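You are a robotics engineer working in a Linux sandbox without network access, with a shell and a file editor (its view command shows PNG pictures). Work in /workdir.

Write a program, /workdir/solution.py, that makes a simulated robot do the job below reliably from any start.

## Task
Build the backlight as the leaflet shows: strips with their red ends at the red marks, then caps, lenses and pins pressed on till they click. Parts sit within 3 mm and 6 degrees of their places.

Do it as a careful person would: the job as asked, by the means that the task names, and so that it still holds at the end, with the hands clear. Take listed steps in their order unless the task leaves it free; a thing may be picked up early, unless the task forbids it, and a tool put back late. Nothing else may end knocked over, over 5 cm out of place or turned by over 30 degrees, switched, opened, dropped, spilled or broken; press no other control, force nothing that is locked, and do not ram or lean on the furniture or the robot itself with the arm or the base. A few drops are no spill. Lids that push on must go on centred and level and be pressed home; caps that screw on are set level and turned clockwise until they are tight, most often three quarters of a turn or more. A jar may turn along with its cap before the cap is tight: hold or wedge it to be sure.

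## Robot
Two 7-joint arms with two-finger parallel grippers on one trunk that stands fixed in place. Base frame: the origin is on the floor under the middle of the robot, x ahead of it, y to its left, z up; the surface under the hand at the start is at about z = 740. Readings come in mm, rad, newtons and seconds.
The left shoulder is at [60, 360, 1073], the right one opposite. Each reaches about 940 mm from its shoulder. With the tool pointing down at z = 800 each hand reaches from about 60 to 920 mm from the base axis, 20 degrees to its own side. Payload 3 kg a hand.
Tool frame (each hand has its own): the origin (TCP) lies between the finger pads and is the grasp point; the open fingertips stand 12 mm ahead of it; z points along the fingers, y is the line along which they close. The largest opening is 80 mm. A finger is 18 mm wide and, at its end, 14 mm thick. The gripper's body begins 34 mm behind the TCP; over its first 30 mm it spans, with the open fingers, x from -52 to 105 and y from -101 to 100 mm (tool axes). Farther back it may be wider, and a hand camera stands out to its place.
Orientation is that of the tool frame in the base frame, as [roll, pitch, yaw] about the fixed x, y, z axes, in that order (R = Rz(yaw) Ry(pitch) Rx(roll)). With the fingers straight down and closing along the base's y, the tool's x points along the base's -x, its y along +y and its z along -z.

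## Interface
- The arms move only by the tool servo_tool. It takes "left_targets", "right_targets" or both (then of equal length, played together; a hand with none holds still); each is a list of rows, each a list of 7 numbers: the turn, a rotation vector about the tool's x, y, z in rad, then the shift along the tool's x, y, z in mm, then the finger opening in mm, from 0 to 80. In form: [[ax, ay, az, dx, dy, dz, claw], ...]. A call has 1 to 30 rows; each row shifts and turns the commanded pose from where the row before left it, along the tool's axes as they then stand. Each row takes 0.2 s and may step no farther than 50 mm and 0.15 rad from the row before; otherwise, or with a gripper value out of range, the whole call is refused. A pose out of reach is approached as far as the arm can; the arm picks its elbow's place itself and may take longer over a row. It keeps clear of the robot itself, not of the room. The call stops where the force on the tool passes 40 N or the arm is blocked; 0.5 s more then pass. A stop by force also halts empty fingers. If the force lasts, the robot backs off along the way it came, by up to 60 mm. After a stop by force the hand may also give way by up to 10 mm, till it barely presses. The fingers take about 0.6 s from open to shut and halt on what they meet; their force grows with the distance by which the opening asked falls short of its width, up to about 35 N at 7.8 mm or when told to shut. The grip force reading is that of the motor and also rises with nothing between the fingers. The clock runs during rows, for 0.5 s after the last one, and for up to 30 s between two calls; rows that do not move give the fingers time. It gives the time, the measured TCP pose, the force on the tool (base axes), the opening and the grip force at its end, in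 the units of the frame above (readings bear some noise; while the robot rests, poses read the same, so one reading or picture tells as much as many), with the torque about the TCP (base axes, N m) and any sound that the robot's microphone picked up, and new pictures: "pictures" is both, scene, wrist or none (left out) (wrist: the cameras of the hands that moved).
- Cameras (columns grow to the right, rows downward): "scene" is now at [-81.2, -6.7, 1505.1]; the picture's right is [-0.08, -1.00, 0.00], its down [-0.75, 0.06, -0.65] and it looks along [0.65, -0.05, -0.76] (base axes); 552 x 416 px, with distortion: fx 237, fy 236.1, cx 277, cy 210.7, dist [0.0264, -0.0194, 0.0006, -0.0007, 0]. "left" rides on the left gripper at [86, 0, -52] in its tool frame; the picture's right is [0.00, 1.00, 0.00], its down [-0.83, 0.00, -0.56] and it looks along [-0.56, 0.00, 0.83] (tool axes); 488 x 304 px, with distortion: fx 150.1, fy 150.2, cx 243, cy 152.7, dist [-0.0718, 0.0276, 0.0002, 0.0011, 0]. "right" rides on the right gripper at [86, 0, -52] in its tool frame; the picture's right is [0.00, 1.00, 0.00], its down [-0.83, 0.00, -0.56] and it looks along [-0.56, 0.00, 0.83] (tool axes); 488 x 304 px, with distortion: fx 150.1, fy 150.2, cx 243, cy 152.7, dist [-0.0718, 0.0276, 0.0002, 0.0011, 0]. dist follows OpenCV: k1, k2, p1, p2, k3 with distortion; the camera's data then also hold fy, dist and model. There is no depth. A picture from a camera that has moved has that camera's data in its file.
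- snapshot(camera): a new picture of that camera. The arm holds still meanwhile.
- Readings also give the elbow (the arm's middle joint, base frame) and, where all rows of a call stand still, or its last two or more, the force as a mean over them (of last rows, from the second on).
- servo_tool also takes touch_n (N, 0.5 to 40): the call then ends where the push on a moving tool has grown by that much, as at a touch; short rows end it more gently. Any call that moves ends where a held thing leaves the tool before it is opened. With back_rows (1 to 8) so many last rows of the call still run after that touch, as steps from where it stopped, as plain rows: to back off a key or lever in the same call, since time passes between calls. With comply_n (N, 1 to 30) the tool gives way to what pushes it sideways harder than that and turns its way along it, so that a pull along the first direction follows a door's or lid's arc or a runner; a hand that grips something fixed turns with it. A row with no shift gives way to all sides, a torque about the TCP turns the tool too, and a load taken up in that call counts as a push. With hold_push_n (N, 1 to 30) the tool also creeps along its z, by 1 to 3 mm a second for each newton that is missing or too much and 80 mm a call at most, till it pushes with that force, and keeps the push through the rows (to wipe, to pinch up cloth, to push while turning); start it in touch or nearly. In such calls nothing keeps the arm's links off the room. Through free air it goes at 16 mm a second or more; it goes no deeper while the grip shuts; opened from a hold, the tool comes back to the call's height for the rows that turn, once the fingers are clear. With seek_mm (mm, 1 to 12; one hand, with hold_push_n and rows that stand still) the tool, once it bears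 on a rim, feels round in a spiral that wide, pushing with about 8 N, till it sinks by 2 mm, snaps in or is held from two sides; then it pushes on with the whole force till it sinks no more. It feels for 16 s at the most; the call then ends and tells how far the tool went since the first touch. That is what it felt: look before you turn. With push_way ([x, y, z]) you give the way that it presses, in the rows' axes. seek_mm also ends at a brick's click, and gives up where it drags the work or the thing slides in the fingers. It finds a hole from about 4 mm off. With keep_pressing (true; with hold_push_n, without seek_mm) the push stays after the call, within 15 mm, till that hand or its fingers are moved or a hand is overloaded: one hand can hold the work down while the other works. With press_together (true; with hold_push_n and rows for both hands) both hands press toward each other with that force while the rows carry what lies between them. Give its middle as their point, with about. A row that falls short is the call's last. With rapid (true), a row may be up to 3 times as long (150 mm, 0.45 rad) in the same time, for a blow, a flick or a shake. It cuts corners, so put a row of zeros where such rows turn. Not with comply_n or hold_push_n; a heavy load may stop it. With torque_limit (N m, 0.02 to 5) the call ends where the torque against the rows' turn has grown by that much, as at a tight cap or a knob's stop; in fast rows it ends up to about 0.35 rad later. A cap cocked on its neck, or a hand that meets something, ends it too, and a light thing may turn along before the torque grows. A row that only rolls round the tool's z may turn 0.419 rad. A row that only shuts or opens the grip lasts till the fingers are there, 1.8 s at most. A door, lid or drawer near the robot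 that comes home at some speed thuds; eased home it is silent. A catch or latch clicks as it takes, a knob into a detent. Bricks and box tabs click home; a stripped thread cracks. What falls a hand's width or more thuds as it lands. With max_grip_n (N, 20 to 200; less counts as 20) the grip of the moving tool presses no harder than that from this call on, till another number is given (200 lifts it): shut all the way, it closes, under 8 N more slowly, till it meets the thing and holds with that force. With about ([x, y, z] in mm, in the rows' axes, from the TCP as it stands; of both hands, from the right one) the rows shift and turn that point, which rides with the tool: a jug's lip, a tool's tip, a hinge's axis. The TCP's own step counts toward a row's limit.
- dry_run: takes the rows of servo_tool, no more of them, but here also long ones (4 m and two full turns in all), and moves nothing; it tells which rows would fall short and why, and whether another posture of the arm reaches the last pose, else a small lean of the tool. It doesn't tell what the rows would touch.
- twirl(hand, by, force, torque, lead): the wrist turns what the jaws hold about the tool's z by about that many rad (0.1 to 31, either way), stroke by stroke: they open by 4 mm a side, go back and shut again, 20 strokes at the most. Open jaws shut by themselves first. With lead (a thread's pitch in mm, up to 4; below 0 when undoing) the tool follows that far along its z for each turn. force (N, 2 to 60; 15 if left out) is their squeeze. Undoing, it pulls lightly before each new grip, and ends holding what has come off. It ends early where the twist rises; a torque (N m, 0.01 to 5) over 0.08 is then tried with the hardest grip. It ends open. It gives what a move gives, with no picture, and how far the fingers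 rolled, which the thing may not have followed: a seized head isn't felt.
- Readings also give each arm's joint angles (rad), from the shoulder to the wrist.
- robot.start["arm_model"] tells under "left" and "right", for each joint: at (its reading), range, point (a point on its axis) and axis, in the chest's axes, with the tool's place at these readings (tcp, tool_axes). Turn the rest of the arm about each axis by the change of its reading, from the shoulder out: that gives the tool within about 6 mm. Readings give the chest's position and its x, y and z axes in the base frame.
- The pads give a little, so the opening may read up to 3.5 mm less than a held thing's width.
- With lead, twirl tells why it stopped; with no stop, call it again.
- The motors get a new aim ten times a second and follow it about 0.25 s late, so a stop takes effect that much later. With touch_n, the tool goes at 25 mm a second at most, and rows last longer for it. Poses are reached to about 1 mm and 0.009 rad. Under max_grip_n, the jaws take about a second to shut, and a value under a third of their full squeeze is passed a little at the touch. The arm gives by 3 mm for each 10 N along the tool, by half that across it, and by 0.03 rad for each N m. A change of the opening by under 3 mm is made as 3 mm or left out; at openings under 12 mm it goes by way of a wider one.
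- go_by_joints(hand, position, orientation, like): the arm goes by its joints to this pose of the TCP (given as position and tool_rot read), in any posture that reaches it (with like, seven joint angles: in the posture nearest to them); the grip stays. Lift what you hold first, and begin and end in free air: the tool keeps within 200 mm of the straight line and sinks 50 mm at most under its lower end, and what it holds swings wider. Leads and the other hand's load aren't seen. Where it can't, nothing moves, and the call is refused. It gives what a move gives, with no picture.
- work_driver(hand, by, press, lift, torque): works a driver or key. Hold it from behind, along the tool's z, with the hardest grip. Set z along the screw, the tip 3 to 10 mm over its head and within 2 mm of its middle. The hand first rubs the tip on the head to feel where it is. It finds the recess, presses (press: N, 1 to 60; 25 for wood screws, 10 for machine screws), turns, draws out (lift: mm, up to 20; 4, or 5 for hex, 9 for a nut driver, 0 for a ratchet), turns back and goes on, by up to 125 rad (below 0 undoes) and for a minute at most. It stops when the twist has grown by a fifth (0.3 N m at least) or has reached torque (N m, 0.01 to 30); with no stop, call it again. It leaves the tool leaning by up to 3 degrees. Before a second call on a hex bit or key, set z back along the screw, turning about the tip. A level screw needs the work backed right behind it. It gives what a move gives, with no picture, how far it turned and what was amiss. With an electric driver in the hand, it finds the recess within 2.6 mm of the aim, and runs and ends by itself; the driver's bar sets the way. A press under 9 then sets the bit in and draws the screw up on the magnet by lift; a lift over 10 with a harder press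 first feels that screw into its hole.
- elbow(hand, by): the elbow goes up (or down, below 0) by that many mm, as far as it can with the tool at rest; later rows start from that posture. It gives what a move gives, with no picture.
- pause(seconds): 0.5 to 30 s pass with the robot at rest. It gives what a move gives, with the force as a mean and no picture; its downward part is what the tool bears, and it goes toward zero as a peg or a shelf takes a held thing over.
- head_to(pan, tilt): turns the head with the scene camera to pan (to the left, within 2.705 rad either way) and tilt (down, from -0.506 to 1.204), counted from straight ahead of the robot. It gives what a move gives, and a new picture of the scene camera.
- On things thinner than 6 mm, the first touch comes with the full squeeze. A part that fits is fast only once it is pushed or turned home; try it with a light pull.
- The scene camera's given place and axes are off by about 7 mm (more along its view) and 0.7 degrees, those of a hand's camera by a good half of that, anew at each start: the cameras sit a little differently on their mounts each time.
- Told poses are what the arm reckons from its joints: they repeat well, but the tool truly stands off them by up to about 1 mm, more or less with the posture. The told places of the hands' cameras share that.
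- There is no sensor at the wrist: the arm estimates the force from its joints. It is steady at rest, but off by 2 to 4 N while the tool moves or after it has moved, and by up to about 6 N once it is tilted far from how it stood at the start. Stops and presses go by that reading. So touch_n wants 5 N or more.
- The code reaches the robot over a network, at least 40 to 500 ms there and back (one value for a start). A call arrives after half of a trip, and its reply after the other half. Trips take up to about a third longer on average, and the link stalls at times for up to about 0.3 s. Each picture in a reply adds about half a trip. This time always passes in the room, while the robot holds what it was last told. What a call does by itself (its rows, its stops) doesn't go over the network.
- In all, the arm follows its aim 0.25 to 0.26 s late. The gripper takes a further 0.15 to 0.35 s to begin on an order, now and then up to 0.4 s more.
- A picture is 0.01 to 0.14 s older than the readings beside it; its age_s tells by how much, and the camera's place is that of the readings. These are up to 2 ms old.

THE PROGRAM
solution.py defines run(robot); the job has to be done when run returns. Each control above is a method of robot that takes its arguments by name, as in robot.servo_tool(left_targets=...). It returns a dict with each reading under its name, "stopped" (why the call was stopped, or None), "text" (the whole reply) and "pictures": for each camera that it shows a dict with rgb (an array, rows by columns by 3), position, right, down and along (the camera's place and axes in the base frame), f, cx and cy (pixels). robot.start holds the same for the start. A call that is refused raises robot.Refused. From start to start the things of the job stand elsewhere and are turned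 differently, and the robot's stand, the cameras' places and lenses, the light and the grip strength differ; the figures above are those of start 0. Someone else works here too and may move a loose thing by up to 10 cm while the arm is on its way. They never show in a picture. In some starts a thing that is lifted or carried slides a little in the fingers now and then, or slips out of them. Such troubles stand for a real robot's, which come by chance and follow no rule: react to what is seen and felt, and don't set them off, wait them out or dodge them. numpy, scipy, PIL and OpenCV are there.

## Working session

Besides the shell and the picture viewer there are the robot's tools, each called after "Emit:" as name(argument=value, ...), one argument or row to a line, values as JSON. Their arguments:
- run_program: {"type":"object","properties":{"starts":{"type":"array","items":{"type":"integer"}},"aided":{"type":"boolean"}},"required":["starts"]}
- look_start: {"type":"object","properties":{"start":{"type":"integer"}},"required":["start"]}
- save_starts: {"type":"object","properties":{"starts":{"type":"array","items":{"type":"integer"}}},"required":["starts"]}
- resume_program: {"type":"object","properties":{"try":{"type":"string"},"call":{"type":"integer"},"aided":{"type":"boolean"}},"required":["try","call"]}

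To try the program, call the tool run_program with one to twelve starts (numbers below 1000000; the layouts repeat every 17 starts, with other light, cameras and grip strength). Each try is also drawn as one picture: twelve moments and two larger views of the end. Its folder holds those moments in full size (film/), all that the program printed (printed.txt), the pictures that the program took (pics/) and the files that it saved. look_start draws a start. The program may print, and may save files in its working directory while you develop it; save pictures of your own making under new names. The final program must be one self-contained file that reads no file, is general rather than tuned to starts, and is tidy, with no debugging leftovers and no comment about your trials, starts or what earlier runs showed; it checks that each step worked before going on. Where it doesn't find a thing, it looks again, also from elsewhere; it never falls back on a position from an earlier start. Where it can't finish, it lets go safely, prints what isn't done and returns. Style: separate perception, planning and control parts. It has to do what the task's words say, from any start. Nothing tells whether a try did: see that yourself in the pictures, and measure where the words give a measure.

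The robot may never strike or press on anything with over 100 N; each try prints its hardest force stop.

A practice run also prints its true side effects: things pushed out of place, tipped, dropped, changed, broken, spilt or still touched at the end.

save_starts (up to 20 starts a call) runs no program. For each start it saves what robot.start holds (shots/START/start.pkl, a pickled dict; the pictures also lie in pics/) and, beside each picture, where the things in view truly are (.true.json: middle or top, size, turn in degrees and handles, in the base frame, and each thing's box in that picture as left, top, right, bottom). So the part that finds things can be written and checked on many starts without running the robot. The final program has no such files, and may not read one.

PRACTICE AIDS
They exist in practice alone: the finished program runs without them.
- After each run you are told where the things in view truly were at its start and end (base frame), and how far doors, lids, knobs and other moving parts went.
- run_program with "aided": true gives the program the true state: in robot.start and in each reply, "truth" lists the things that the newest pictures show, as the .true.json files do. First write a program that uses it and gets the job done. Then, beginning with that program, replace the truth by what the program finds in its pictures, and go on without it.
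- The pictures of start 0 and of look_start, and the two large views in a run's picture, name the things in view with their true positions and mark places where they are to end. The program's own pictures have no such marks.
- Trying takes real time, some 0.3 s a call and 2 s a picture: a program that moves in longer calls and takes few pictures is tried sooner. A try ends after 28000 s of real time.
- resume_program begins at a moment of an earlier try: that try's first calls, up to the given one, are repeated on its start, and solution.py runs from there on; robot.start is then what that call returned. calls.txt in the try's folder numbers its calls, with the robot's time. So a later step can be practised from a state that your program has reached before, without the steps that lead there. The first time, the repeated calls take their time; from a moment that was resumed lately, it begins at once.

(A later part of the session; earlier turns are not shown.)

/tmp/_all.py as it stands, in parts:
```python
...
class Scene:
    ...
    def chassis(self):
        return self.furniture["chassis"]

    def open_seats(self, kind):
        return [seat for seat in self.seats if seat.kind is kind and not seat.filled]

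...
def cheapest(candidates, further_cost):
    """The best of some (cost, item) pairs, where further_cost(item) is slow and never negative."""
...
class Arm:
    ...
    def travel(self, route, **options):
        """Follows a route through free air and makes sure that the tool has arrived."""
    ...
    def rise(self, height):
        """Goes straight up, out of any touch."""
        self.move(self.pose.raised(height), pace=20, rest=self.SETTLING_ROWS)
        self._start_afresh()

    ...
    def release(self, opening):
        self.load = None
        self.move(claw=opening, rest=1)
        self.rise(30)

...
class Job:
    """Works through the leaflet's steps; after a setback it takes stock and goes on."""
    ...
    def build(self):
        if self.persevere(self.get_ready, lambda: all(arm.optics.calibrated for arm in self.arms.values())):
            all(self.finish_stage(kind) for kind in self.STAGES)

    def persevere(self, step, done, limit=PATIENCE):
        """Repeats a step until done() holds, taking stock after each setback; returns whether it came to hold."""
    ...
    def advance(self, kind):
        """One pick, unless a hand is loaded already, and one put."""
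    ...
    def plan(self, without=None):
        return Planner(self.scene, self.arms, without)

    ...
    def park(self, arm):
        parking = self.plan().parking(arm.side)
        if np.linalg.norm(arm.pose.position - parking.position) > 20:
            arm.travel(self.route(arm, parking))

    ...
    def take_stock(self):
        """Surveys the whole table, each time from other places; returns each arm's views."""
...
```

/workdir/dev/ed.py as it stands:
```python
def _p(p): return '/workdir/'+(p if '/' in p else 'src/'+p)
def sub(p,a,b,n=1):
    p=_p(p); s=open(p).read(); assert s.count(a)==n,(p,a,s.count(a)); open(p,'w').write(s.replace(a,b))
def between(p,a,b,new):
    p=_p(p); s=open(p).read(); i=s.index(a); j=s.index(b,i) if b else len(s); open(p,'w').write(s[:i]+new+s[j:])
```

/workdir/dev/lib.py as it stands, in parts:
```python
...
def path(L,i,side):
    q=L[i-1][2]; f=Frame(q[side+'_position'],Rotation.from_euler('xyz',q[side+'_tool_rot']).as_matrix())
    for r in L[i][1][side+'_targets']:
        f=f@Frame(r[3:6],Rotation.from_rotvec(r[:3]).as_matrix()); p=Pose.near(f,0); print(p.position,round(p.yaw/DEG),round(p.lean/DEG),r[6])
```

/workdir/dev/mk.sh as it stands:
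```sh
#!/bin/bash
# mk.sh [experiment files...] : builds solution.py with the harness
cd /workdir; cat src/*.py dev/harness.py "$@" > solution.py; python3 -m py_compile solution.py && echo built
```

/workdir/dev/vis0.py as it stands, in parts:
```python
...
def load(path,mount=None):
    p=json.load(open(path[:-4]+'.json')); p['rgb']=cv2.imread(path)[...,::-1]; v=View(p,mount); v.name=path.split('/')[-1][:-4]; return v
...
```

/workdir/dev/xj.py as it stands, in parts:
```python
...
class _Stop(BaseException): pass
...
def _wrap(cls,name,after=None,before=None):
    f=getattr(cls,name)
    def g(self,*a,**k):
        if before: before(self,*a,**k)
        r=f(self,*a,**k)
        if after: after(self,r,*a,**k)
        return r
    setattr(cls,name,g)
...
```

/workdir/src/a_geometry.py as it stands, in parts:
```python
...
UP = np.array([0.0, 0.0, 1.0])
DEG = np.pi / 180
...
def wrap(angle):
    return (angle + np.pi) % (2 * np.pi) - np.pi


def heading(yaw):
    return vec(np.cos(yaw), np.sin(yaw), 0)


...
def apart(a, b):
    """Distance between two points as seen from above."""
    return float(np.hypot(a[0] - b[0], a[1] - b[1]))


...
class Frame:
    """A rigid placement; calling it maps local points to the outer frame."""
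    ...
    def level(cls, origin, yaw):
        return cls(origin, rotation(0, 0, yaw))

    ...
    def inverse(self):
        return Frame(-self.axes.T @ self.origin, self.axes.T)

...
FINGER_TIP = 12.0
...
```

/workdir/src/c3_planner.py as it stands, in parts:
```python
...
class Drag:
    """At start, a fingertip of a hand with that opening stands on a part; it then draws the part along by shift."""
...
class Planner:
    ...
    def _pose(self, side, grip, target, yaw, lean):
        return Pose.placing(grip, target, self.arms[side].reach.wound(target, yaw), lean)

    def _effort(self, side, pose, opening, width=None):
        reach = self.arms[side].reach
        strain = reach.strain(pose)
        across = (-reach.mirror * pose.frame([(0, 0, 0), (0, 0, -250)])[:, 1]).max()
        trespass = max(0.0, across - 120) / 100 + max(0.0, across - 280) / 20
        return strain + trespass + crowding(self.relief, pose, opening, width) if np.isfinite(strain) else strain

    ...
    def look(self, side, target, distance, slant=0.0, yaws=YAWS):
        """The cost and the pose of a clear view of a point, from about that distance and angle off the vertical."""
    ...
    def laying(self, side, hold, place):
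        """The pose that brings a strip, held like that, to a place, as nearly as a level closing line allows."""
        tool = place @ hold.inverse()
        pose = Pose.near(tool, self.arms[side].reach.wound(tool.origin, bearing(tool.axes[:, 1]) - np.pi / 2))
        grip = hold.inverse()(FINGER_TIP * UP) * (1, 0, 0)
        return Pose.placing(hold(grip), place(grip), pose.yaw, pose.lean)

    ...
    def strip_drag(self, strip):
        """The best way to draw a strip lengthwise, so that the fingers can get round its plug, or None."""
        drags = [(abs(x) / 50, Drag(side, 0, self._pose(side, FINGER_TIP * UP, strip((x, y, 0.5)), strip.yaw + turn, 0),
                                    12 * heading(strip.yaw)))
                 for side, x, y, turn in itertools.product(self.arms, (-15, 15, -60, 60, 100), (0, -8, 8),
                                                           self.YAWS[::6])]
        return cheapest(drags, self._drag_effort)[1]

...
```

```bash
cd /workdir; python3 - <<'E'
import sys; sys.path.insert(0,'/workdir/dev')
from ed import *
between('c3_planner.py','    def strip_drag(self, strip):','    # Caps, lenses and pins','''    def strip_drag(self, strip):
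        """The best way to draw a strip lengthwise, clear of the chassis' nearer end, or None."""
        way = heading(strip.yaw)
        shift = 12 * way * (1 if (strip.origin - self.scene.chassis.origin) @ way < 6 else -1)
        touches = itertools.product(self.arms, (-15, 15, -60, 60, 100), (0, -8, 8), strip.yaw + self.YAWS[::6])
        return cheapest([(abs(x) / 50 + abs(y) / 4,
                          Drag(side, 0, self._pose(side, FINGER_TIP * UP, strip((x, y, 0.5)), yaw, 0), shift))
                         for side, x, y, yaw in touches], self._drag_effort)[1]

''')
E
cat > dev/xdrop.py <<'E'

CAP_CLOCK=1900
def _strips(rec):
    return [t for t in rec.truth or [] if 'strip' in t['name']]
def _tell(rec,job,t):
    c=job.scene.chassis; p=c.inverse()(t['centre'])
    return f"({p[0]:.0f},{p[1]:.0f}) yaw {wrap(t['yaw']*DEG-c.yaw)/DEG:.0f} tilt {t['tilt']} z {t['foot_top_z'][0]-740:.0f}..{t['foot_top_z'][1]-740:.0f}"
def scenario(rec,job):
    rng=np.random.default_rng(int(abs(rec.start['left_position'][0]*10+rec.start['right_position'][1]*70))+SEED)
    lay=Job.lay_strip; count=[0]
    def dropping(s,arm):
        laid=3-len(s.scene.open_seats(None))
        if count[0]>=DROPS*(laid+1): return lay(s,arm)
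        count[0]=max(count[0],DROPS*laid)+1
        hold=arm.load.hold; plan=s.plan()
        for _ in range(40):
            if rng.random()<.6: place=Frame.level((rng.uniform(-10,10),rng.uniform(-88,88),0),rng.uniform(-2,2)*DEG)
            else: place=Frame.level((rng.uniform(-50,50),rng.uniform(-110,110),0),rng.uniform(-25,25)*DEG)
            place=s.scene.chassis@place@Frame((0,0,33)); goal=plan.laying(arm.side,hold,place)
            if plan._effort(arm.side,goal,50)<3: break
        else: return lay(s,arm)
        arm.travel(s.way(arm,goal))
        arm.release(50); arm.rise(20)
        arm.look(s.way(arm,s.plan().look(arm.side,s.scene.chassis.origin,260)[1]))
        def laid_one(t): return t['tilt']<1 and any(apart(t['centre'],s.scene.chassis(x.point))<6 for x in s.scene.seats[:3] if x.filled)
        t=min([t for t in _strips(rec) if not laid_one(t)],key=lambda t:apart(t['centre'],place.origin))
        print('DROP',count[0],_tell(rec,s,t))
        if t['tilt']>150: raise _Stop()
        s.take_stock()
        rec.say('FOUND',*[f"{(s.scene.chassis.inverse()@x).origin.round(1)} {Rotation.from_matrix((s.scene.chassis.inverse()@x).axes).as_euler('xyz',degrees=True).round(1)}" for x in s.scene.strips])
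        s.advance(None)
    Job.lay_strip=dropping
    _wrap(Job,'rest_strip',lambda s,r,arm: print('rested',[t['tilt'] for t in _strips(rec)]))
    _wrap(Job,'inspect_strip',lambda s,r,st: rec.say('INSPECTED',(s.scene.chassis.inverse()@r).origin.round(1),Rotation.from_matrix((s.scene.chassis.inverse()@r).axes).as_euler('xyz',degrees=True).round(1),'T',_tell(rec,s,min(_strips(rec),key=lambda t:apart(t['centre'],r.origin))) if _strips(rec) else ''))
    Job.STAGES=(None,)
    Job.persevere.__defaults__=(6,)
    Job.wind_up=lambda s: print('END laid',3-len(s.scene.open_seats(None)))
    job.build()
    for a in job.arms.values(): a.load or job.park(a)
SEED=0; DROPS=2
E
dev/mk.sh dev/xj.py dev/xdrop.py; awk 'length>120' src/*.py
```

```text
built
```

Emit:
run_program(
  starts=[312,313,314,315,316,317],
  aided=true,
)

```text
start 312: the program ran to its end; ended at 782 s after 239 calls; force stops 0; side effects: none; picture: runs/037_start312/film.png
truly, at the start (base frame, mm): backlight chassis middle [570.0, -6.0, 750.0], turned -28.0 degrees; diode strip middle [661.0, -217.0, 762.0], turned 2.0 degrees; diode strip middle [663.0, -267.0, 762.0], turned 2.0 degrees; diode strip middle [664.0, -317.0, 762.0], turned 2.0 degrees; retaining cap middle [681.0, -411.0, 757.0], turned 95.0 degrees; retaining cap middle [640.0, -541.0, 745.0], turned -115.0 degrees; retaining cap middle [641.0, -386.0, 757.0], turned -81.0 degrees; retaining cap middle [773.0, -410.0, 745.0], turned -158.0 degrees; retaining cap middle [555.0, -381.0, 745.0], turned -51.0 degrees; retaining cap middle [509.0, -473.0, 745.0], turned 121.0 degrees; diode lens middle [893.0, 262.0, 744.0], turned 24.0 degrees; diode lens middle [796.0, 302.0, 744.0], turned -43.0 degrees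; diode lens middle [815.0, 237.0, 744.0], turned -47.0 degrees; diode lens middle [799.0, 369.0, 744.0], turned 139.0 degrees; diode lens middle [701.0, 270.0, 756.0], turned -90.0 degrees; diode lens middle [701.0, 228.0, 756.0], turned -90.0 degrees
truly, at the end (base frame, mm): backlight chassis middle [570.0, -5.0, 750.0], turned -28.0 degrees; diode strip middle [598.0, 48.0, 755.0], turned -28.0 degrees; diode strip middle [571.0, -5.0, 755.0], turned -28.0 degrees; diode strip middle [543.0, -58.0, 755.0], turned -28.0 degrees; retaining cap middle [681.0, -411.0, 757.0], turned 95.0 degrees; retaining cap middle [641.0, -386.0, 757.0], turned -81.0 degrees; retaining cap middle [773.0, -410.0, 745.0], turned -158.0 degrees; retaining cap middle [555.0, -381.0, 745.0], turned -51.0 degrees; retaining cap middle [509.0, -473.0, 745.0], turned 121.0 degrees; diode lens middle [796.0, 302.0, 744.0], turned -43.0 degrees; diode lens middle [815.0, 237.0, 744.0], turned -47.0 degrees; diode lens middle [799.0, 369.0, 744.0], turned 139.0 degrees; diode lens middle [701.0, 270.0, 756.0], turned -90.0 degrees; diode lens middle [701.0, 228.0, 756.0], turned -90.0 degrees; diode lens middle [622.0, 404.0, 744.0], turned 61.0 degrees; diode lens middle [655.0, 270.0, 756.0], turned -90.0 degrees
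[37|147] DROP 1 (5,33) yaw 1 tilt 2 z 4..24
[62|225] DROP 2 (7,-78) yaw -0 tilt 0 z 4..13
[85|306] rested [0, 0, 0, 0]
[115|384] DROP 3 (-10,-46) yaw -0 tilt 24 z 4..20
[137|467] rested [0, 0, 0]
[149|503] DROP 4 (26,-51) yaw -18 tilt 2 z 11..29
[190|624] DROP 5 (34,-59) yaw 20 tilt 0 z 19..28
[212|698] DROP 6 (26,-90) yaw 31 tilt 4 z 13..33
[239|782] END laid 3
[239|782] wall 1776 calls 239

start 313: the program ran to its end; ended at 873 s after 248 calls; force stops 0; side effects: none; picture: runs/037_start313/film.png
truly, at the start (base frame, mm): backlight chassis middle [532.0, -157.0, 750.0], turned 174.0 degrees; diode strip middle [720.0, -326.0, 762.0], turned -1.0 degrees; diode strip middle [719.0, -376.0, 762.0], turned -1.0 degrees; diode strip middle [718.0, -426.0, 762.0], turned -1.0 degrees; retaining cap middle [776.0, -504.0, 745.0], turned 76.0 degrees; retaining cap middle [650.0, -583.0, 745.0], turned -80.0 degrees; retaining cap middle [672.0, -480.0, 757.0], turned -92.0 degrees; retaining cap middle [656.0, -527.0, 757.0], turned 124.0 degrees; retaining cap middle [531.0, -484.0, 745.0], turned -86.0 degrees; retaining cap middle [527.0, -570.0, 745.0], turned -66.0 degrees; diode lens middle [819.0, 230.0, 744.0], turned 129.0 degrees; diode lens middle [734.0, 216.0, 756.0], turned 18.0 degrees; diode lens middle [748.0, 15.0, 744.0], turned -62.0 degrees; diode lens middle [681.0, 293.0, 744.0], turned -52.0 degrees; diode lens middle [692.0, 196.0, 756.0], turned -92.0 degrees; diode lens middle [691.0, 154.0, 756.0], turned -92.0 degrees
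truly, at the end (base frame, mm): backlight chassis middle [532.0, -158.0, 750.0], turned 174.0 degrees; diode strip middle [538.0, -99.0, 755.0], turned 174.0 degrees; diode strip middle [532.0, -158.0, 755.0], turned 174.0 degrees; diode strip middle [533.0, -246.0, 746.0], turned 174.0 degrees; retaining cap middle [776.0, -504.0, 745.0], turned 76.0 degrees; retaining cap middle [672.0, -480.0, 757.0], turned -92.0 degrees; retaining cap middle [656.0, -527.0, 757.0], turned 124.0 degrees; retaining cap middle [531.0, -484.0, 745.0], turned -86.0 degrees; retaining cap middle [527.0, -570.0, 745.0], turned -66.0 degrees; diode lens middle [819.0, 230.0, 744.0], turned 129.0 degrees; diode lens middle [734.0, 216.0, 756.0], turned 18.0 degrees; diode lens middle [748.0, 15.0, 744.0], turned -62.0 degrees; diode lens middle [692.0, 196.0, 756.0], turned -92.0 degrees; diode lens middle [691.0, 154.0, 756.0], turned -92.0 degrees; diode lens middle [666.0, 247.0, 756.0], turned -168.0 degrees; diode lens middle [640.0, 210.0, 756.0], turned 156.0 degrees
[41|174] DROP 1 (-11,46) yaw -0 tilt 0 z 11..20
[63|257] DROP 2 (-24,117) yaw -7 tilt 18 z 6..33
[89|346] rested [0, 0, 0, 0]
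[122|440] DROP 3 (-7,99) yaw 13 tilt 12 z 11..37
[142|517] rested [0, 0, 0]
[155|556] DROP 4 (24,-129) yaw 6 tilt 0 z 0..9
[176|639] rested [0, 0, 0]
[209|737] DROP 5 (1,74) yaw -6 tilt 12 z 4..23
[231|822] rested [0, 0, 0, 0]
[248|873] DROP 6 (-10,88) yaw -0 tilt 179 z -2..13
[248|873] END laid 2
[248|873] clock cap
[248|873] wall 1931 calls 248

start 314: the program ran to its end; ended at 157 s after 41 calls; force stops 0; side effects: none; picture: runs/037_start314/film.png
truly, at the start (base frame, mm): backlight chassis middle [620.0, 20.0, 750.0], turned 8.0 degrees; diode strip middle [576.0, -161.0, 762.0], turned 4.0 degrees; diode strip middle [579.0, -211.0, 762.0], turned 4.0 degrees; diode strip middle [582.0, -261.0, 762.0], turned 4.0 degrees; retaining cap middle [718.0, -337.0, 745.0], turned 169.0 degrees; retaining cap middle [596.0, -358.0, 757.0], turned -123.0 degrees; retaining cap middle [586.0, -403.0, 757.0], turned 148.0 degrees; retaining cap middle [558.0, -333.0, 757.0], turned -123.0 degrees; retaining cap middle [533.0, -484.0, 745.0], turned -155.0 degrees; diode lens middle [644.0, 436.0, 744.0], turned -24.0 degrees; diode lens middle [766.0, 267.0, 756.0], turned -87.0 degrees; diode lens middle [768.0, 225.0, 756.0], turned -87.0 degrees; diode lens middle [717.0, 306.0, 756.0], turned -87.0 degrees; diode lens middle [720.0, 264.0, 756.0], turned -87.0 degrees; diode lens middle [722.0, 222.0, 756.0], turned -87.0 degrees; diode lens middle [690.0, 399.0, 744.0], turned -40.0 degrees
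truly, at the end (base frame, mm): backlight chassis middle [620.0, 20.0, 750.0], turned 8.0 degrees; diode strip middle [622.0, 45.0, 747.0], turned 9.0 degrees; diode strip middle [579.0, -211.0, 762.0], turned 4.0 degrees; diode strip middle [582.0, -261.0, 762.0], turned 4.0 degrees; retaining cap middle [718.0, -337.0, 745.0], turned 169.0 degrees; retaining cap middle [684.0, -421.0, 745.0], turned -143.0 degrees; retaining cap middle [596.0, -358.0, 757.0], turned -123.0 degrees; retaining cap middle [586.0, -403.0, 757.0], turned 148.0 degrees; retaining cap middle [558.0, -333.0, 757.0], turned -123.0 degrees; retaining cap middle [533.0, -484.0, 745.0], turned -155.0 degrees; diode lens middle [644.0, 436.0, 744.0], turned -24.0 degrees; diode lens middle [766.0, 267.0, 756.0], turned -87.0 degrees; diode lens middle [768.0, 225.0, 756.0], turned -87.0 degrees; diode lens middle [717.0, 306.0, 756.0], turned -87.0 degrees; diode lens middle [720.0, 264.0, 756.0], turned -87.0 degrees; diode lens middle [722.0, 222.0, 756.0], turned -87.0 degrees
[41|157] DROP 1 (6,26) yaw 1 tilt 177 z -3..17
[41|157] END laid 0
[41|157] clock cap
[41|157] wall 425 calls 41

start 315: the program ran to its end; ended at 897 s after 279 calls; force stops 0; side effects: none; picture: runs/037_start315/film.png
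truly, at the start (base frame, mm): backlight chassis middle [608.0, -80.0, 750.0], turned 2.0 degrees; diode strip middle [552.0, -246.0, 762.0], turned 3.0 degrees; diode strip middle [555.0, -296.0, 762.0], turned 3.0 degrees; diode strip middle [557.0, -346.0, 762.0], turned 3.0 degrees; retaining cap middle [794.0, -422.0, 757.0], turned -69.0 degrees; retaining cap middle [729.0, -563.0, 745.0], turned 30.0 degrees; retaining cap middle [748.0, -409.0, 757.0], turned -118.0 degrees; retaining cap middle [540.0, -561.0, 745.0], turned -18.0 degrees; retaining cap middle [514.0, -433.0, 745.0], turned -12.0 degrees; retaining cap middle [537.0, -476.0, 745.0], turned 26.0 degrees; diode lens middle [764.0, 347.0, 744.0], turned -152.0 degrees; diode lens middle [747.0, 220.0, 756.0], turned -90.0 degrees; diode lens middle [737.0, 110.0, 744.0], turned -56.0 degrees; diode lens middle [701.0, 262.0, 756.0], turned -90.0 degrees; diode lens middle [701.0, 220.0, 756.0], turned -90.0 degrees; diode lens middle [723.0, 163.0, 756.0], turned -121.0 degrees
truly, at the end (base frame, mm): backlight chassis middle [608.0, -82.0, 750.0], turned 2.0 degrees; diode strip middle [610.0, -120.0, 748.0], turned 0.0 degrees; diode strip middle [606.0, -22.0, 755.0], turned 2.0 degrees; diode strip middle [609.0, -82.0, 755.0], turned 2.0 degrees; retaining cap middle [794.0, -422.0, 757.0], turned -69.0 degrees; retaining cap middle [729.0, -563.0, 745.0], turned 30.0 degrees; retaining cap middle [748.0, -409.0, 757.0], turned -118.0 degrees; retaining cap middle [540.0, -561.0, 745.0], turned -18.0 degrees; retaining cap middle [514.0, -433.0, 745.0], turned -12.0 degrees; retaining cap middle [537.0, -476.0, 745.0], turned 26.0 degrees; diode lens middle [764.0, 347.0, 744.0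], turned -152.0 degrees; diode lens middle [747.0, 220.0, 756.0], turned -90.0 degrees; diode lens middle [737.0, 110.0, 744.0], turned -56.0 degrees; diode lens middle [701.0, 262.0, 756.0], turned -90.0 degrees; diode lens middle [701.0, 220.0, 756.0], turned -90.0 degrees; diode lens middle [723.0, 163.0, 756.0], turned -121.0 degrees
[39|155] DROP 1 (-10,-79) yaw -0 tilt 0 z 4..13
[59|225] the fingers had no room round a strip.
[83|300] the fingers had no room round a strip.
[105|371] the fingers had no room round a strip.
[130|444] DROP 2 (-44,87) yaw 9 tilt 0 z 19..28
[170|560] DROP 3 (-0,-42) yaw -10 tilt 3 z 4..31
[194|636] DROP 4 (15,-101) yaw -12 tilt 12 z 11..37
[216|712] rested [0, 0, 0]
[243|785] the fingers had no room round a strip.
[267|864] rested [0, 0, 0, 0]
[279|896] DROP 5 (1,-39) yaw -2 tilt 180 z 4..13
[279|896] END laid 2
[279|896] clock cap
[279|896] wall 2019 calls 279

start 316: the program ran to its end; ended at 850 s after 249 calls; force stops 1, the hardest at 40 N; side effects: none; picture: runs/037_start316/film.png
truly, at the start (base frame, mm): backlight chassis middle [654.0, 39.0, 750.0], turned -27.0 degrees; diode strip middle [694.0, -176.0, 762.0], turned -1.0 degrees; diode strip middle [693.0, -226.0, 762.0], turned -1.0 degrees; diode strip middle [691.0, -276.0, 762.0], turned -1.0 degrees; retaining cap middle [694.0, -368.0, 745.0], turned 104.0 degrees; retaining cap middle [708.0, -432.0, 745.0], turned -139.0 degrees; diode lens middle [639.0, 487.0, 744.0], turned 137.0 degrees; diode lens middle [759.0, 346.0, 756.0], turned 160.0 degrees; diode lens middle [775.0, 272.0, 756.0], turned -89.0 degrees; diode lens middle [728.0, 313.0, 756.0], turned -89.0 degrees; diode lens middle [729.0, 271.0, 756.0], turned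 -89.0 degrees; diode lens middle [664.0, 400.0, 744.0], turned -175.0 degrees; diode lens middle [633.0, 343.0, 756.0], turned 168.0 degrees; diode lens middle [683.0, 271.0, 756.0], turned -89.0 degrees; support pin middle [438.0, 260.0, 746.0], turned 61.0 degrees; lens holder middle [705.0, 313.0, 746.0], turned -89.0 degrees
truly, at the end (base frame, mm): backlight chassis middle [652.0, 40.0, 750.0], turned -27.0 degrees; diode strip middle [680.0, 93.0, 755.0], turned -27.0 degrees; diode strip middle [652.0, 40.0, 755.0], turned -27.0 degrees; diode strip middle [625.0, -13.0, 755.0], turned -27.0 degrees; retaining cap middle [694.0, -368.0, 745.0], turned 104.0 degrees; diode lens middle [639.0, 487.0, 744.0], turned 137.0 degrees; diode lens middle [759.0, 346.0, 756.0], turned 160.0 degrees; diode lens middle [775.0, 272.0, 756.0], turned -89.0 degrees; diode lens middle [728.0, 313.0, 756.0], turned -89.0 degrees; diode lens middle [729.0, 271.0, 756.0], turned -89.0 degrees; diode lens middle [664.0, 400.0, 744.0], turned -175.0 degrees; diode lens middle [633.0, 343.0, 756.0], turned 168.0 degrees; diode lens middle [683.0, 271.0, 756.0], turned -89.0 degrees; support pin middle [659.0, 438.0, 746.0], turned 110.0 degrees; support pin middle [438.0, 260.0, 746.0], turned 61.0 degrees; lens holder middle [705.0, 313.0, 746.0], turned -89.0 degrees
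[41|163] DROP 1 (-47,135) yaw 4 tilt 0 z 0..9
[65|243] DROP 2 (-11,16) yaw -0 tilt 27 z 4..21
[88|324] rested [0, 0, 0]
[119|406] DROP 3 (-6,34) yaw -1 tilt 2 z 4..25
[140|487] rested [0, 0, 0]
[153|525] DROP 4 (33,-29) yaw -1 tilt 3 z 4..29
[188|637] DROP 5 (-7,39) yaw -1 tilt 5 z 4..25
[210|720] rested [0, 0, 0]
[222|757] DROP 6 (-6,-35) yaw -18 tilt 2 z 10..29
[249|850] END laid 3
[249|850] wall 1875 calls 249

start 317: the program ran to its end; ended at 1282 s after 356 calls; force stops 0; side effects: none; picture: runs/037_start317/film.png
truly, at the start (base frame, mm): backlight chassis middle [636.0, -151.0, 750.0], turned 173.0 degrees; diode strip middle [662.0, -314.0, 762.0], turned 3.0 degrees; diode strip middle [665.0, -364.0, 762.0], turned 3.0 degrees; diode strip middle [667.0, -414.0, 762.0], turned 3.0 degrees; retaining cap middle [711.0, -580.0, 745.0], turned 1.0 degrees; retaining cap middle [770.0, -489.0, 745.0], turned -142.0 degrees; retaining cap middle [706.0, -610.0, 745.0], turned 16.0 degrees; diode lens middle [714.0, 93.0, 744.0], turned -90.0 degrees; diode lens middle [752.0, 251.0, 756.0], turned -79.0 degrees; diode lens middle [757.0, 160.0, 756.0], turned -133.0 degrees; diode lens middle [762.0, 11.0, 744.0], turned -23.0 degrees; diode lens middle [707.0, 242.0, 756.0], turned -79.0 degrees; diode lens middle [714.0, 201.0, 756.0], turned -79.0 degrees; diode lens middle [707.0, 33.0, 744.0], turned 176.0 degrees; support pin middle [553.0, 64.0, 746.0], turned -111.0 degrees; support pin middle [477.0, 64.0, 746.0], turned 25.0 degrees
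truly, at the end (base frame, mm): backlight chassis middle [636.0, -151.0, 750.0], turned 173.0 degrees; diode strip middle [644.0, -91.0, 755.0], turned 173.0 degrees; diode strip middle [636.0, -151.0, 755.0], turned 173.0 degrees; diode strip middle [628.0, -211.0, 755.0], turned 173.0 degrees; diode lens middle [815.0, 257.0, 756.0], turned -100.0 degrees; diode lens middle [805.0, 218.0, 756.0], turned -79.0 degrees; diode lens middle [714.0, 93.0, 744.0], turned -90.0 degrees; diode lens middle [752.0, 251.0, 756.0], turned -79.0 degrees; diode lens middle [757.0, 160.0, 756.0], turned -133.0 degrees; diode lens middle [762.0, 11.0, 744.0], turned -23.0 degrees; diode lens middle [707.0, 242.0, 756.0], turned -79.0 degrees; diode lens middle [714.0, 201.0, 756.0], turned -79.0 degrees; diode lens middle [707.0, 33.0, 744.0], turned 176.0 degrees; support pin middle [553.0, 64.0, 746.0], turned -111.0 degrees; support pin middle [477.0, 64.0, 746.0], turned 25.0 degrees; cap board middle [668.0, -505.0, 746.0], turned -90.0 degrees
[37|165] DROP 1 (8,-80) yaw 0 tilt 0 z 4..13
[61|246] rested [0, 0, 0]
[72|282] DROP 2 (6,-77) yaw 0 tilt 0 z 4..13
[90|357] the right hand lost its load.
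[115|438] the fingers had no room round a strip.
[133|506] the right hand lost its load.
[157|591] rested [0, 0, 0, 0]
[185|676] DROP 3 (-7,-18) yaw -0 tilt 5 z 4..24
[208|760] DROP 4 (-5,-43) yaw 0 tilt 40 z 4..24
[229|842] the fingers had no room round a strip.
[252|924] rested [0, 0, 0, 0]
[278|1006] DROP 5 (-40,21) yaw 2 tilt 3 z 4..29
[299|1081] DROP 6 (10,77) yaw 0 tilt 0 z 4..13
[321|1165] rested [0, 0, 0]
[328|1188] the right hand lost its load.
[356|1282] END laid 3
[356|1282] wall 2771 calls 356
```

```bash
cd /workdir; cat dev/show.sh; for a in "315 39 130" "317 72 160" "317 208 255" "317 299 335"; do set -- $a; echo "== $a"; awk -F'[][|]' -v a=$2 -v b=$3 '$2>=a && $2<=b' runs/037_start$1/detail.txt | grep -v "SURVEY\|ADVANCE\|chassis (\|   >  " | cut -c1-170; done
```

```text
#!/bin/bash
# show.sh run from to [all]
awk -F'[][|]' -v a=$2 -v b=$3 '$2>=a && $2<=b' /workdir/runs/$1/detail.txt | sed 's/stops so far: [0-9]*, the hardest at [0-9]* N//; s/array//g; s/  */ /g' | if [ -z "$4" ]; then grep -v '^\[[0-9|.]*\] >'; else cat; fi | cut -c1-${W:-170}
== 315 39 130
[39|155.2] !! DROP 1 (-10,-79) yaw -0 tilt 0 z 4..13
[49|183.6] FOUND [ -60.9 -214.4   19.6] [-0.7 -0.1  0.7] [ -60.3 -264.5   19.5] [-1.1 -0.1  0.7] [-10.3 -76.7   6.3] [ 3.6 -0.4 -0.4]
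[52|208.9] INSPECTED [-10.4 -76.9   5.5] [ 1.5 -0.1 -0.3] T (-11,-79) yaw -0 tilt 0 z 4..13
[53|211.7]       > elbow R0 [601.5, -159.1, 855.4] F[-0.1, -2.8, 2.1] op29.7/0.2 {'hand': 'right', 'by': 300} right hand out of reach, approached as far as the arm can: r
[57|221.8]   lower right (615,-164,758.7 y92 l0) over 2.7 xy [0.4 0.2] yaw 0.26 F [ 1.3 -0.3  3. ] touch 
[59|225.0]   DRAG (615,-164,758.7 y92 l0) [12.  0.  0.] 0.0
[59|225.0] !! Trying again: the fingers had no room round a strip.
[69|248.7]       > elbow R0 [756.9, -454.5, 945.2] F[2.0, -0.8, 0.6] op30.0/0.0 {'hand': 'right', 'by': 300} right hand out of reach, approached as far as the arm can: ro
[75|282.8] INSPECTED [ -7.4 -76.4   5.1] [ 1.6  0.  -0.3] T (-7,-78) yaw -0 tilt 0 z 4..13
[78|290.6]       > elbow R0 [379.0, -519.5, 959.5] F[-0.3, 0.0, 2.9] op0.0/32.7 {'hand': 'right', 'by': 300} right hand out of reach, approached as far as the arm can: ro
[81|297.3]   lower right (618,-163,758.3 y-88 l0) over 3.0 xy [1.2 0.1] yaw -0.02 F [ 1.1 -1.9  1.9] touch 
[83|300.2]   DRAG (618,-163,758.3 y-88 l0) [12.  0.  0.] 0.0
[83|300.2] !! Trying again: the fingers had no room round a strip.
[98|354.1] INSPECTED [ -5.4 -76.6   5.1] [ 1.2 -0.1 -0.2] T (-5,-78) yaw -0 tilt 0 z 4..13
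[101|361.8]       > elbow R0 [379.4, -519.2, 960.5] F[0.6, 0.8, 1.4] op0.0/31.9 {'hand': 'right', 'by': 300} right hand out of reach, approached as far as the arm can: ro
[103|367.6]   lower right (620,-163,758.4 y92 l0) over 3.0 xy [ 0.4 -0.5] yaw -0.12 F [-0.8  0.4  2. ] touch 
[105|370.6]   DRAG (620,-163,758.4 y92 l0) [12.  0.  0.] 0.0
[105|370.6] !! Trying again: the fingers had no room round a strip.
[122|427.2] INSPECTED [ -61.3 -214.5   18.4] [-1.2 -0.1  0.7] T (-61,-215) yaw 1 tilt 0 z 18..27
[124|433.8]   lower right (555,-295,768.2 y3 l-10) over 0.1 xy [0.1 0.2] yaw -0.22 F [ 0.5 -0.2  2.1]  
[125|435.1]   grip 18.6 [ 0.1 -0.2  7.4] seating
[130|444.4] !! DROP 2 (-44,87) yaw 9 tilt 0 z 19..28
== 317 72 160
[72|282.4] !! DROP 2 (6,-77) yaw 0 tilt 0 z 4..13
[82|313.1] FOUND [-63.5 256.8  19.2] [  -1.3   -0.  -170.1] [-54.7 207.4  19.5] [  -0.    -0.1 -170.1] [  6.4 -78.8   6.6] [-31.8  -0.2   0.1]
[84|334.8]       > elbow R0 [638.6, -65.7, 835.7] F[0.8, 0.4, -1.9] op30.0/0.0 {'hand': 'right', 'by': 300} right hand out of reach, approached as far as the arm can: row
[86|342.7] INSPECTED [  6.5 -76.8   6.3] [ 1.6 -0.1 -0.2] T (6,-77) yaw 0 tilt 0 z 4..13
[88|353.6]   lower right (779,-95,765.7 y-97 l-18) over -3.7 xy [-0.5 -0.3] yaw 0.07 F [-1.5  0.6 -1.1]  
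[89|355.2]   grip 11.1 [-142.     4.4   15.6] put lean -18
[90|356.8] !! Trying again: the right hand lost its load.
[109|421.1] INSPECTED [  2.8 -76.9   6.5] [ 3.1 -0.2 -0.4] T (3,-77) yaw -1 tilt 0 z 4..13
[113|435.1]   lower left (658,-68,758.6 y-97 l0) over 2.2 xy [ 0.5 -0.7] yaw -0.19 F [-1.1 -0.2 -1.7] touch 
[115|438.5]   DRAG (658,-68,758.6 y-97 l0) [-12.   2.   0.] 0.0
[115|438.5] !! Trying again: the fingers had no room round a strip.
[129|496.2] INSPECTED [ 11.1 -76.4   6. ] [ 0.1 -0.2 -0.2] T (11,-76) yaw 0 tilt 0 z 4..13
[131|503.0]   lower right (775,-88,762.0 y83 l-10) over -2.3 xy [-0.   0.2] yaw 0.1 F [0.  0.2 1. ]  
[132|504.4]   grip 11.1 [-142.    -2.3   14.1] put lean -10
[133|506.1] !! Trying again: the right hand lost its load.
[150|571.6] INSPECTED [ 11.  -74.7   9.1] [21.  -0.1 -0. ] T (11,-75) yaw 0 tilt 22 z 4..20
[152|578.0]   lower right (775,-89,763.7 y83 l-11) over 0.5 xy [-0.1  0.3] yaw 0.18 F [-0.7  0.5  0.9]  
[153|580.1]   grip 11.1 [-142.     2.    14.9] put lean -11
[155|587.4]   lower right (695,-15,777.3 y173 l10) over -0.8 xy [-0.5  0.1] yaw 0.24 F [-0.7 -0.2  0.5]  
[157|590.6] !! rested [0, 0, 0, 0]
[158|592.3]       > elbow R0 [694.6, -15.2, 807.2] F[-0.2, -0.1, -0.4] op40.0/0.0 {'hand': 'right', 'by': 300} right hand out of reach, approached as far as the arm can: 
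== 317 208 255
[208|760.2] !! DROP 4 (-5,-43) yaw 0 tilt 40 z 4..24
[212|772.6]       > elbow L0 [724.4, 399.0, 944.3] F[-2.3, 0.6, -2.0] op30.0/0.0 {'hand': 'left', 'by': 300} left hand out of reach, approached as far as the arm can: row
[220|795.7] FOUND [-63.3 257.   20. ] [  -1.1   -0.1 -170.1] [ -5.2 -45.1  11.7] [-36.7   0.1  -0.3]
[223|823.6] INSPECTED [ -4.9 -44.9  11.2] [-34.8   0.   -0.3] T (-5,-43) yaw -0 tilt 40 z 4..24
[227|837.9]   lower right (706,-108,768.3 y173 l0) over 1.2 xy [0.5 0.3] yaw 0.15 F [-0.2 -0.2  1.2] touch 
[229|841.6]   DRAG (706,-108,768.3 y173 l0) [-12.   2.   0.] 0.0
[229|841.6] !! Trying again: the fingers had no room round a strip.
[244|903.9] INSPECTED [ -1.4 -45.2  11.9] [-27.7  -0.7  -1.1] T (-2,-44) yaw -1 tilt 30 z 4..25
[245|906.2]       > elbow R0 [643.3, -102.3, 860.8] F[-1.9, -0.7, 0.0] op30.0/0.0 {'hand': 'right', 'by': 300} right hand out of reach, approached as far as the arm can: 
[247|911.6]   lower right (782,-131,767.8 y82 l8) over -1.8 xy [-0.3 -0.1] yaw -0.12 F [-0.6 -0.4 -1.6]  
[248|913.2]   grip 10.7 [-142.    -3.1   15.8] put lean 8
[250|920.8]   lower right (661,-297,778.2 y-7 l-20) over -0.5 xy [0.4 0.5] yaw -0.12 F [-0.4 -0.3 -0.5]  
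[252|924.0] !! rested [0, 0, 0, 0]
[255|938.5] INSPECTED [-40.3  -0.3  20.5] [ -0.7  -0.  -90.1] T (-41,-0) yaw -90 tilt 0 z 19..28
== 317 299 335
[299|1081.1] !! DROP 6 (10,77) yaw 0 tilt 0 z 4..13
[311|1116.6] FOUND [10.5 77.   6.3] [-2.8  0.1  0. ]
[314|1142.3] INSPECTED [10.5 77.   6.1] [-2.1 -0.1 -0.1] T (10,77) yaw 0 tilt 0 z 4..13
[316|1152.7]   lower right (756,-246,762.2 y-97 l-11) over -2.0 xy [-0.1 -0.1] yaw 0.24 F [ 0.5 -0.2 -0.4]  
[317|1154.3]   grip 11.1 [-142.     2.2   14.3] put lean -12
[319|1161.7]   lower right (695,-15,776.7 y-7 l-10) over -0.3 xy [-0.1 -0.2] yaw 0.33 F [-1.3  0.4  0.7]  
[321|1164.9] !! rested [0, 0, 0]
[324|1176.0] INSPECTED [-39.4   0.2  20.4] [ 0.1  0.  90. ] T (-40,0) yaw 90 tilt 0 z 19..28
[326|1183.1]   lower right (677,-139,768.6 y83 l0) over -0.1 xy [-0.1 -0. ] yaw 0.04 F [-0.8  0.5  0. ]  
[327|1184.7]   grip 18.9 [-17.9   0.    7.4] seating
[328|1188.4] !! Trying again: the right hand lost its load.
[332|1196.6]       > elbow L0 [379.1, 518.4, 960.0] F[-0.5, -0.1, -1.3] op30.0/0.1 {'hand': 'left', 'by': 300} left hand out of reach, approached as far as the arm can: r
```

```bash
cd /workdir; python3 - <<'E'
import sys; sys.path.insert(0,'/workdir/dev')
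from ed import *
sub('c3_planner.py','(-15, 15, -60, 60, 100), (0, -8, 8)','(-22, 22, -58, 58, 105), (0, -8, 8)')
E
grep -n "def draw" -A14 src/e_job.py; dev/mk.sh dev/xj.py; cat >> solution.py <<'E'
E
tail -5 solution.py; cat dev/harness.py | head -70
```

```text
206:    def draw(self, drag, name):
207-        """Moves a thing that the fingers can't get round."""
208-        if drag is None:
209-            raise Setback(f"a {name} can't be taken")
210-        arm = self.arms[drag.side]
211-        self.park(arm)
212-        arm.move(claw=drag.opening)
213-        arm.travel(self.way(arm, drag.start.raised(self.HOVER)))
214-        arm.drag(drag.start, drag.shift)
215-
216-    def tried(self, point):
217-        return sum(apart(point, other) < 15 for other in self.attempts)
218-
219-    # Strips
220-
--
398:    def draw_out(self, part):
399-        drag = self.plan(part).drag(part, self.attempts)
400-        self.draw(drag, part.kind.name)
401-        part.centre = part.centre + 0.7 * drag.shift
402-
403-    def press_home(self, part):
404-        """Presses a part that was left standing on its seat; returns whether it is home now."""
405-        seat = self.scene.seat_under(part)
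406-        if seat is None:
407-            return False
408-        arm = self.nearest_arm(part.centre)
409-        put = self.plan(part).over_seat(arm.side, seat)
410-        _, chassis = self.hover(arm, put and put.raised(self.HOVER + 10))
411-        arm.clicked = False
412-        seat.filled = self.press_from_above(arm, part.kind, chassis(seat.point))
built
        try: scenario(rec,job)
        finally: job.wind_up()
    except _Stop: print('clock cap')
    except Exception: _DETAIL.append(_tb.format_exc()); print('Traceback',_tb.format_exc()[-260:])
    open('detail.txt','w').write('\n'.join(_DETAIL)+'\n'); _pickle.dump(_STATES,open('states.pkl','wb'))


# ---- development harness (not part of the final program) ----
import pickle as _pickle, traceback as _tb, time as _time, os as _os
np.set_printoptions(precision=2, suppress=True, linewidth=170)
import sys as _sys, types as _types
def _expose():
    m=_types.ModuleType('solmod'); _sys.modules['solmod']=m
    for k,v in list(globals().items()):
        if isinstance(v,type) and v.__module__ in (__name__,'solmod') or isinstance(v,_types.FunctionType) and v.__module__==__name__:
            v.__module__='solmod'; setattr(m,k,v)
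class Recorder:
    def __init__(s, robot, verbose=True):
        s._r=robot; s.start={'arm_model':_pickle.load(open('/workdir/shots/0/start.pkl','rb'))['arm_model'],**robot.start}; s.Refused=robot.Refused; s.log=[]; s.n=0; s.verbose=verbose; s.truth=robot.start.get('truth'); s.t0=_time.time(); s.last=robot.start
        s._keep('start',{},robot.start)
    def _keep(s,name,k,r):
        q={a:b for a,b in r.items() if a!='pictures'}
        q['pictures']={c:{**p,'rgb':cv2.imencode('.png',np.asarray(p['rgb']))[1].tobytes()} for c,p in (r.get('pictures') or {}).items()}
        s.log.append((name,k,q))
    def __getattr__(s,name):
        f=getattr(s._r,name)
        def call(**k):
            r=f(**k); s.n+=1; s._keep(name,k,r)
            if r.get('truth'): s.truth=r['truth']
            if 'clock' in r: s.last=r
            extra=[l for l in r['text'].split('\n') if l and not l.startswith(('left_','right_','chest','head','clock','picture','stops so far','left joints allow','right joints allow'))]
            if s.verbose or [l for l in extra if 'changed by as much' not in l and l!='heard: snap']:
                hs=[h for h in ('left','right') if h+'_targets' in k or k.get('hand')==h]
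                o={a:b for a,b in k.items() if not a.endswith('_targets')}
                (s.__dict__.get('say') or print)(f'      >',name if name!='servo_tool' else '',*[f"{h[0].upper()}{len(k.get(h+'_targets',[]))} {r[h+'_position']} F{r[h+'_contact_force']} op{r[h+'_opening']}/{r[h+'_grasp_force']}" for h in hs if h+'_position' in r],o or '',' | '.join(extra).replace('the force on the tool changed by as much as was asked; the commanded pose now lies on the row\'s line, as far along as the tool got','TOUCH'))
            return r
        return call
    def save(s):
        _pickle.dump(s.log,open('log.pkl','wb'))
        print('wall',round(_time.time()-s.t0),'calls',s.n)
def run(robot):
    _expose(); rec=Recorder(robot)
    try: experiment(rec)
    except Exception: print(_tb.format_exc())
    finally: rec.save()
```

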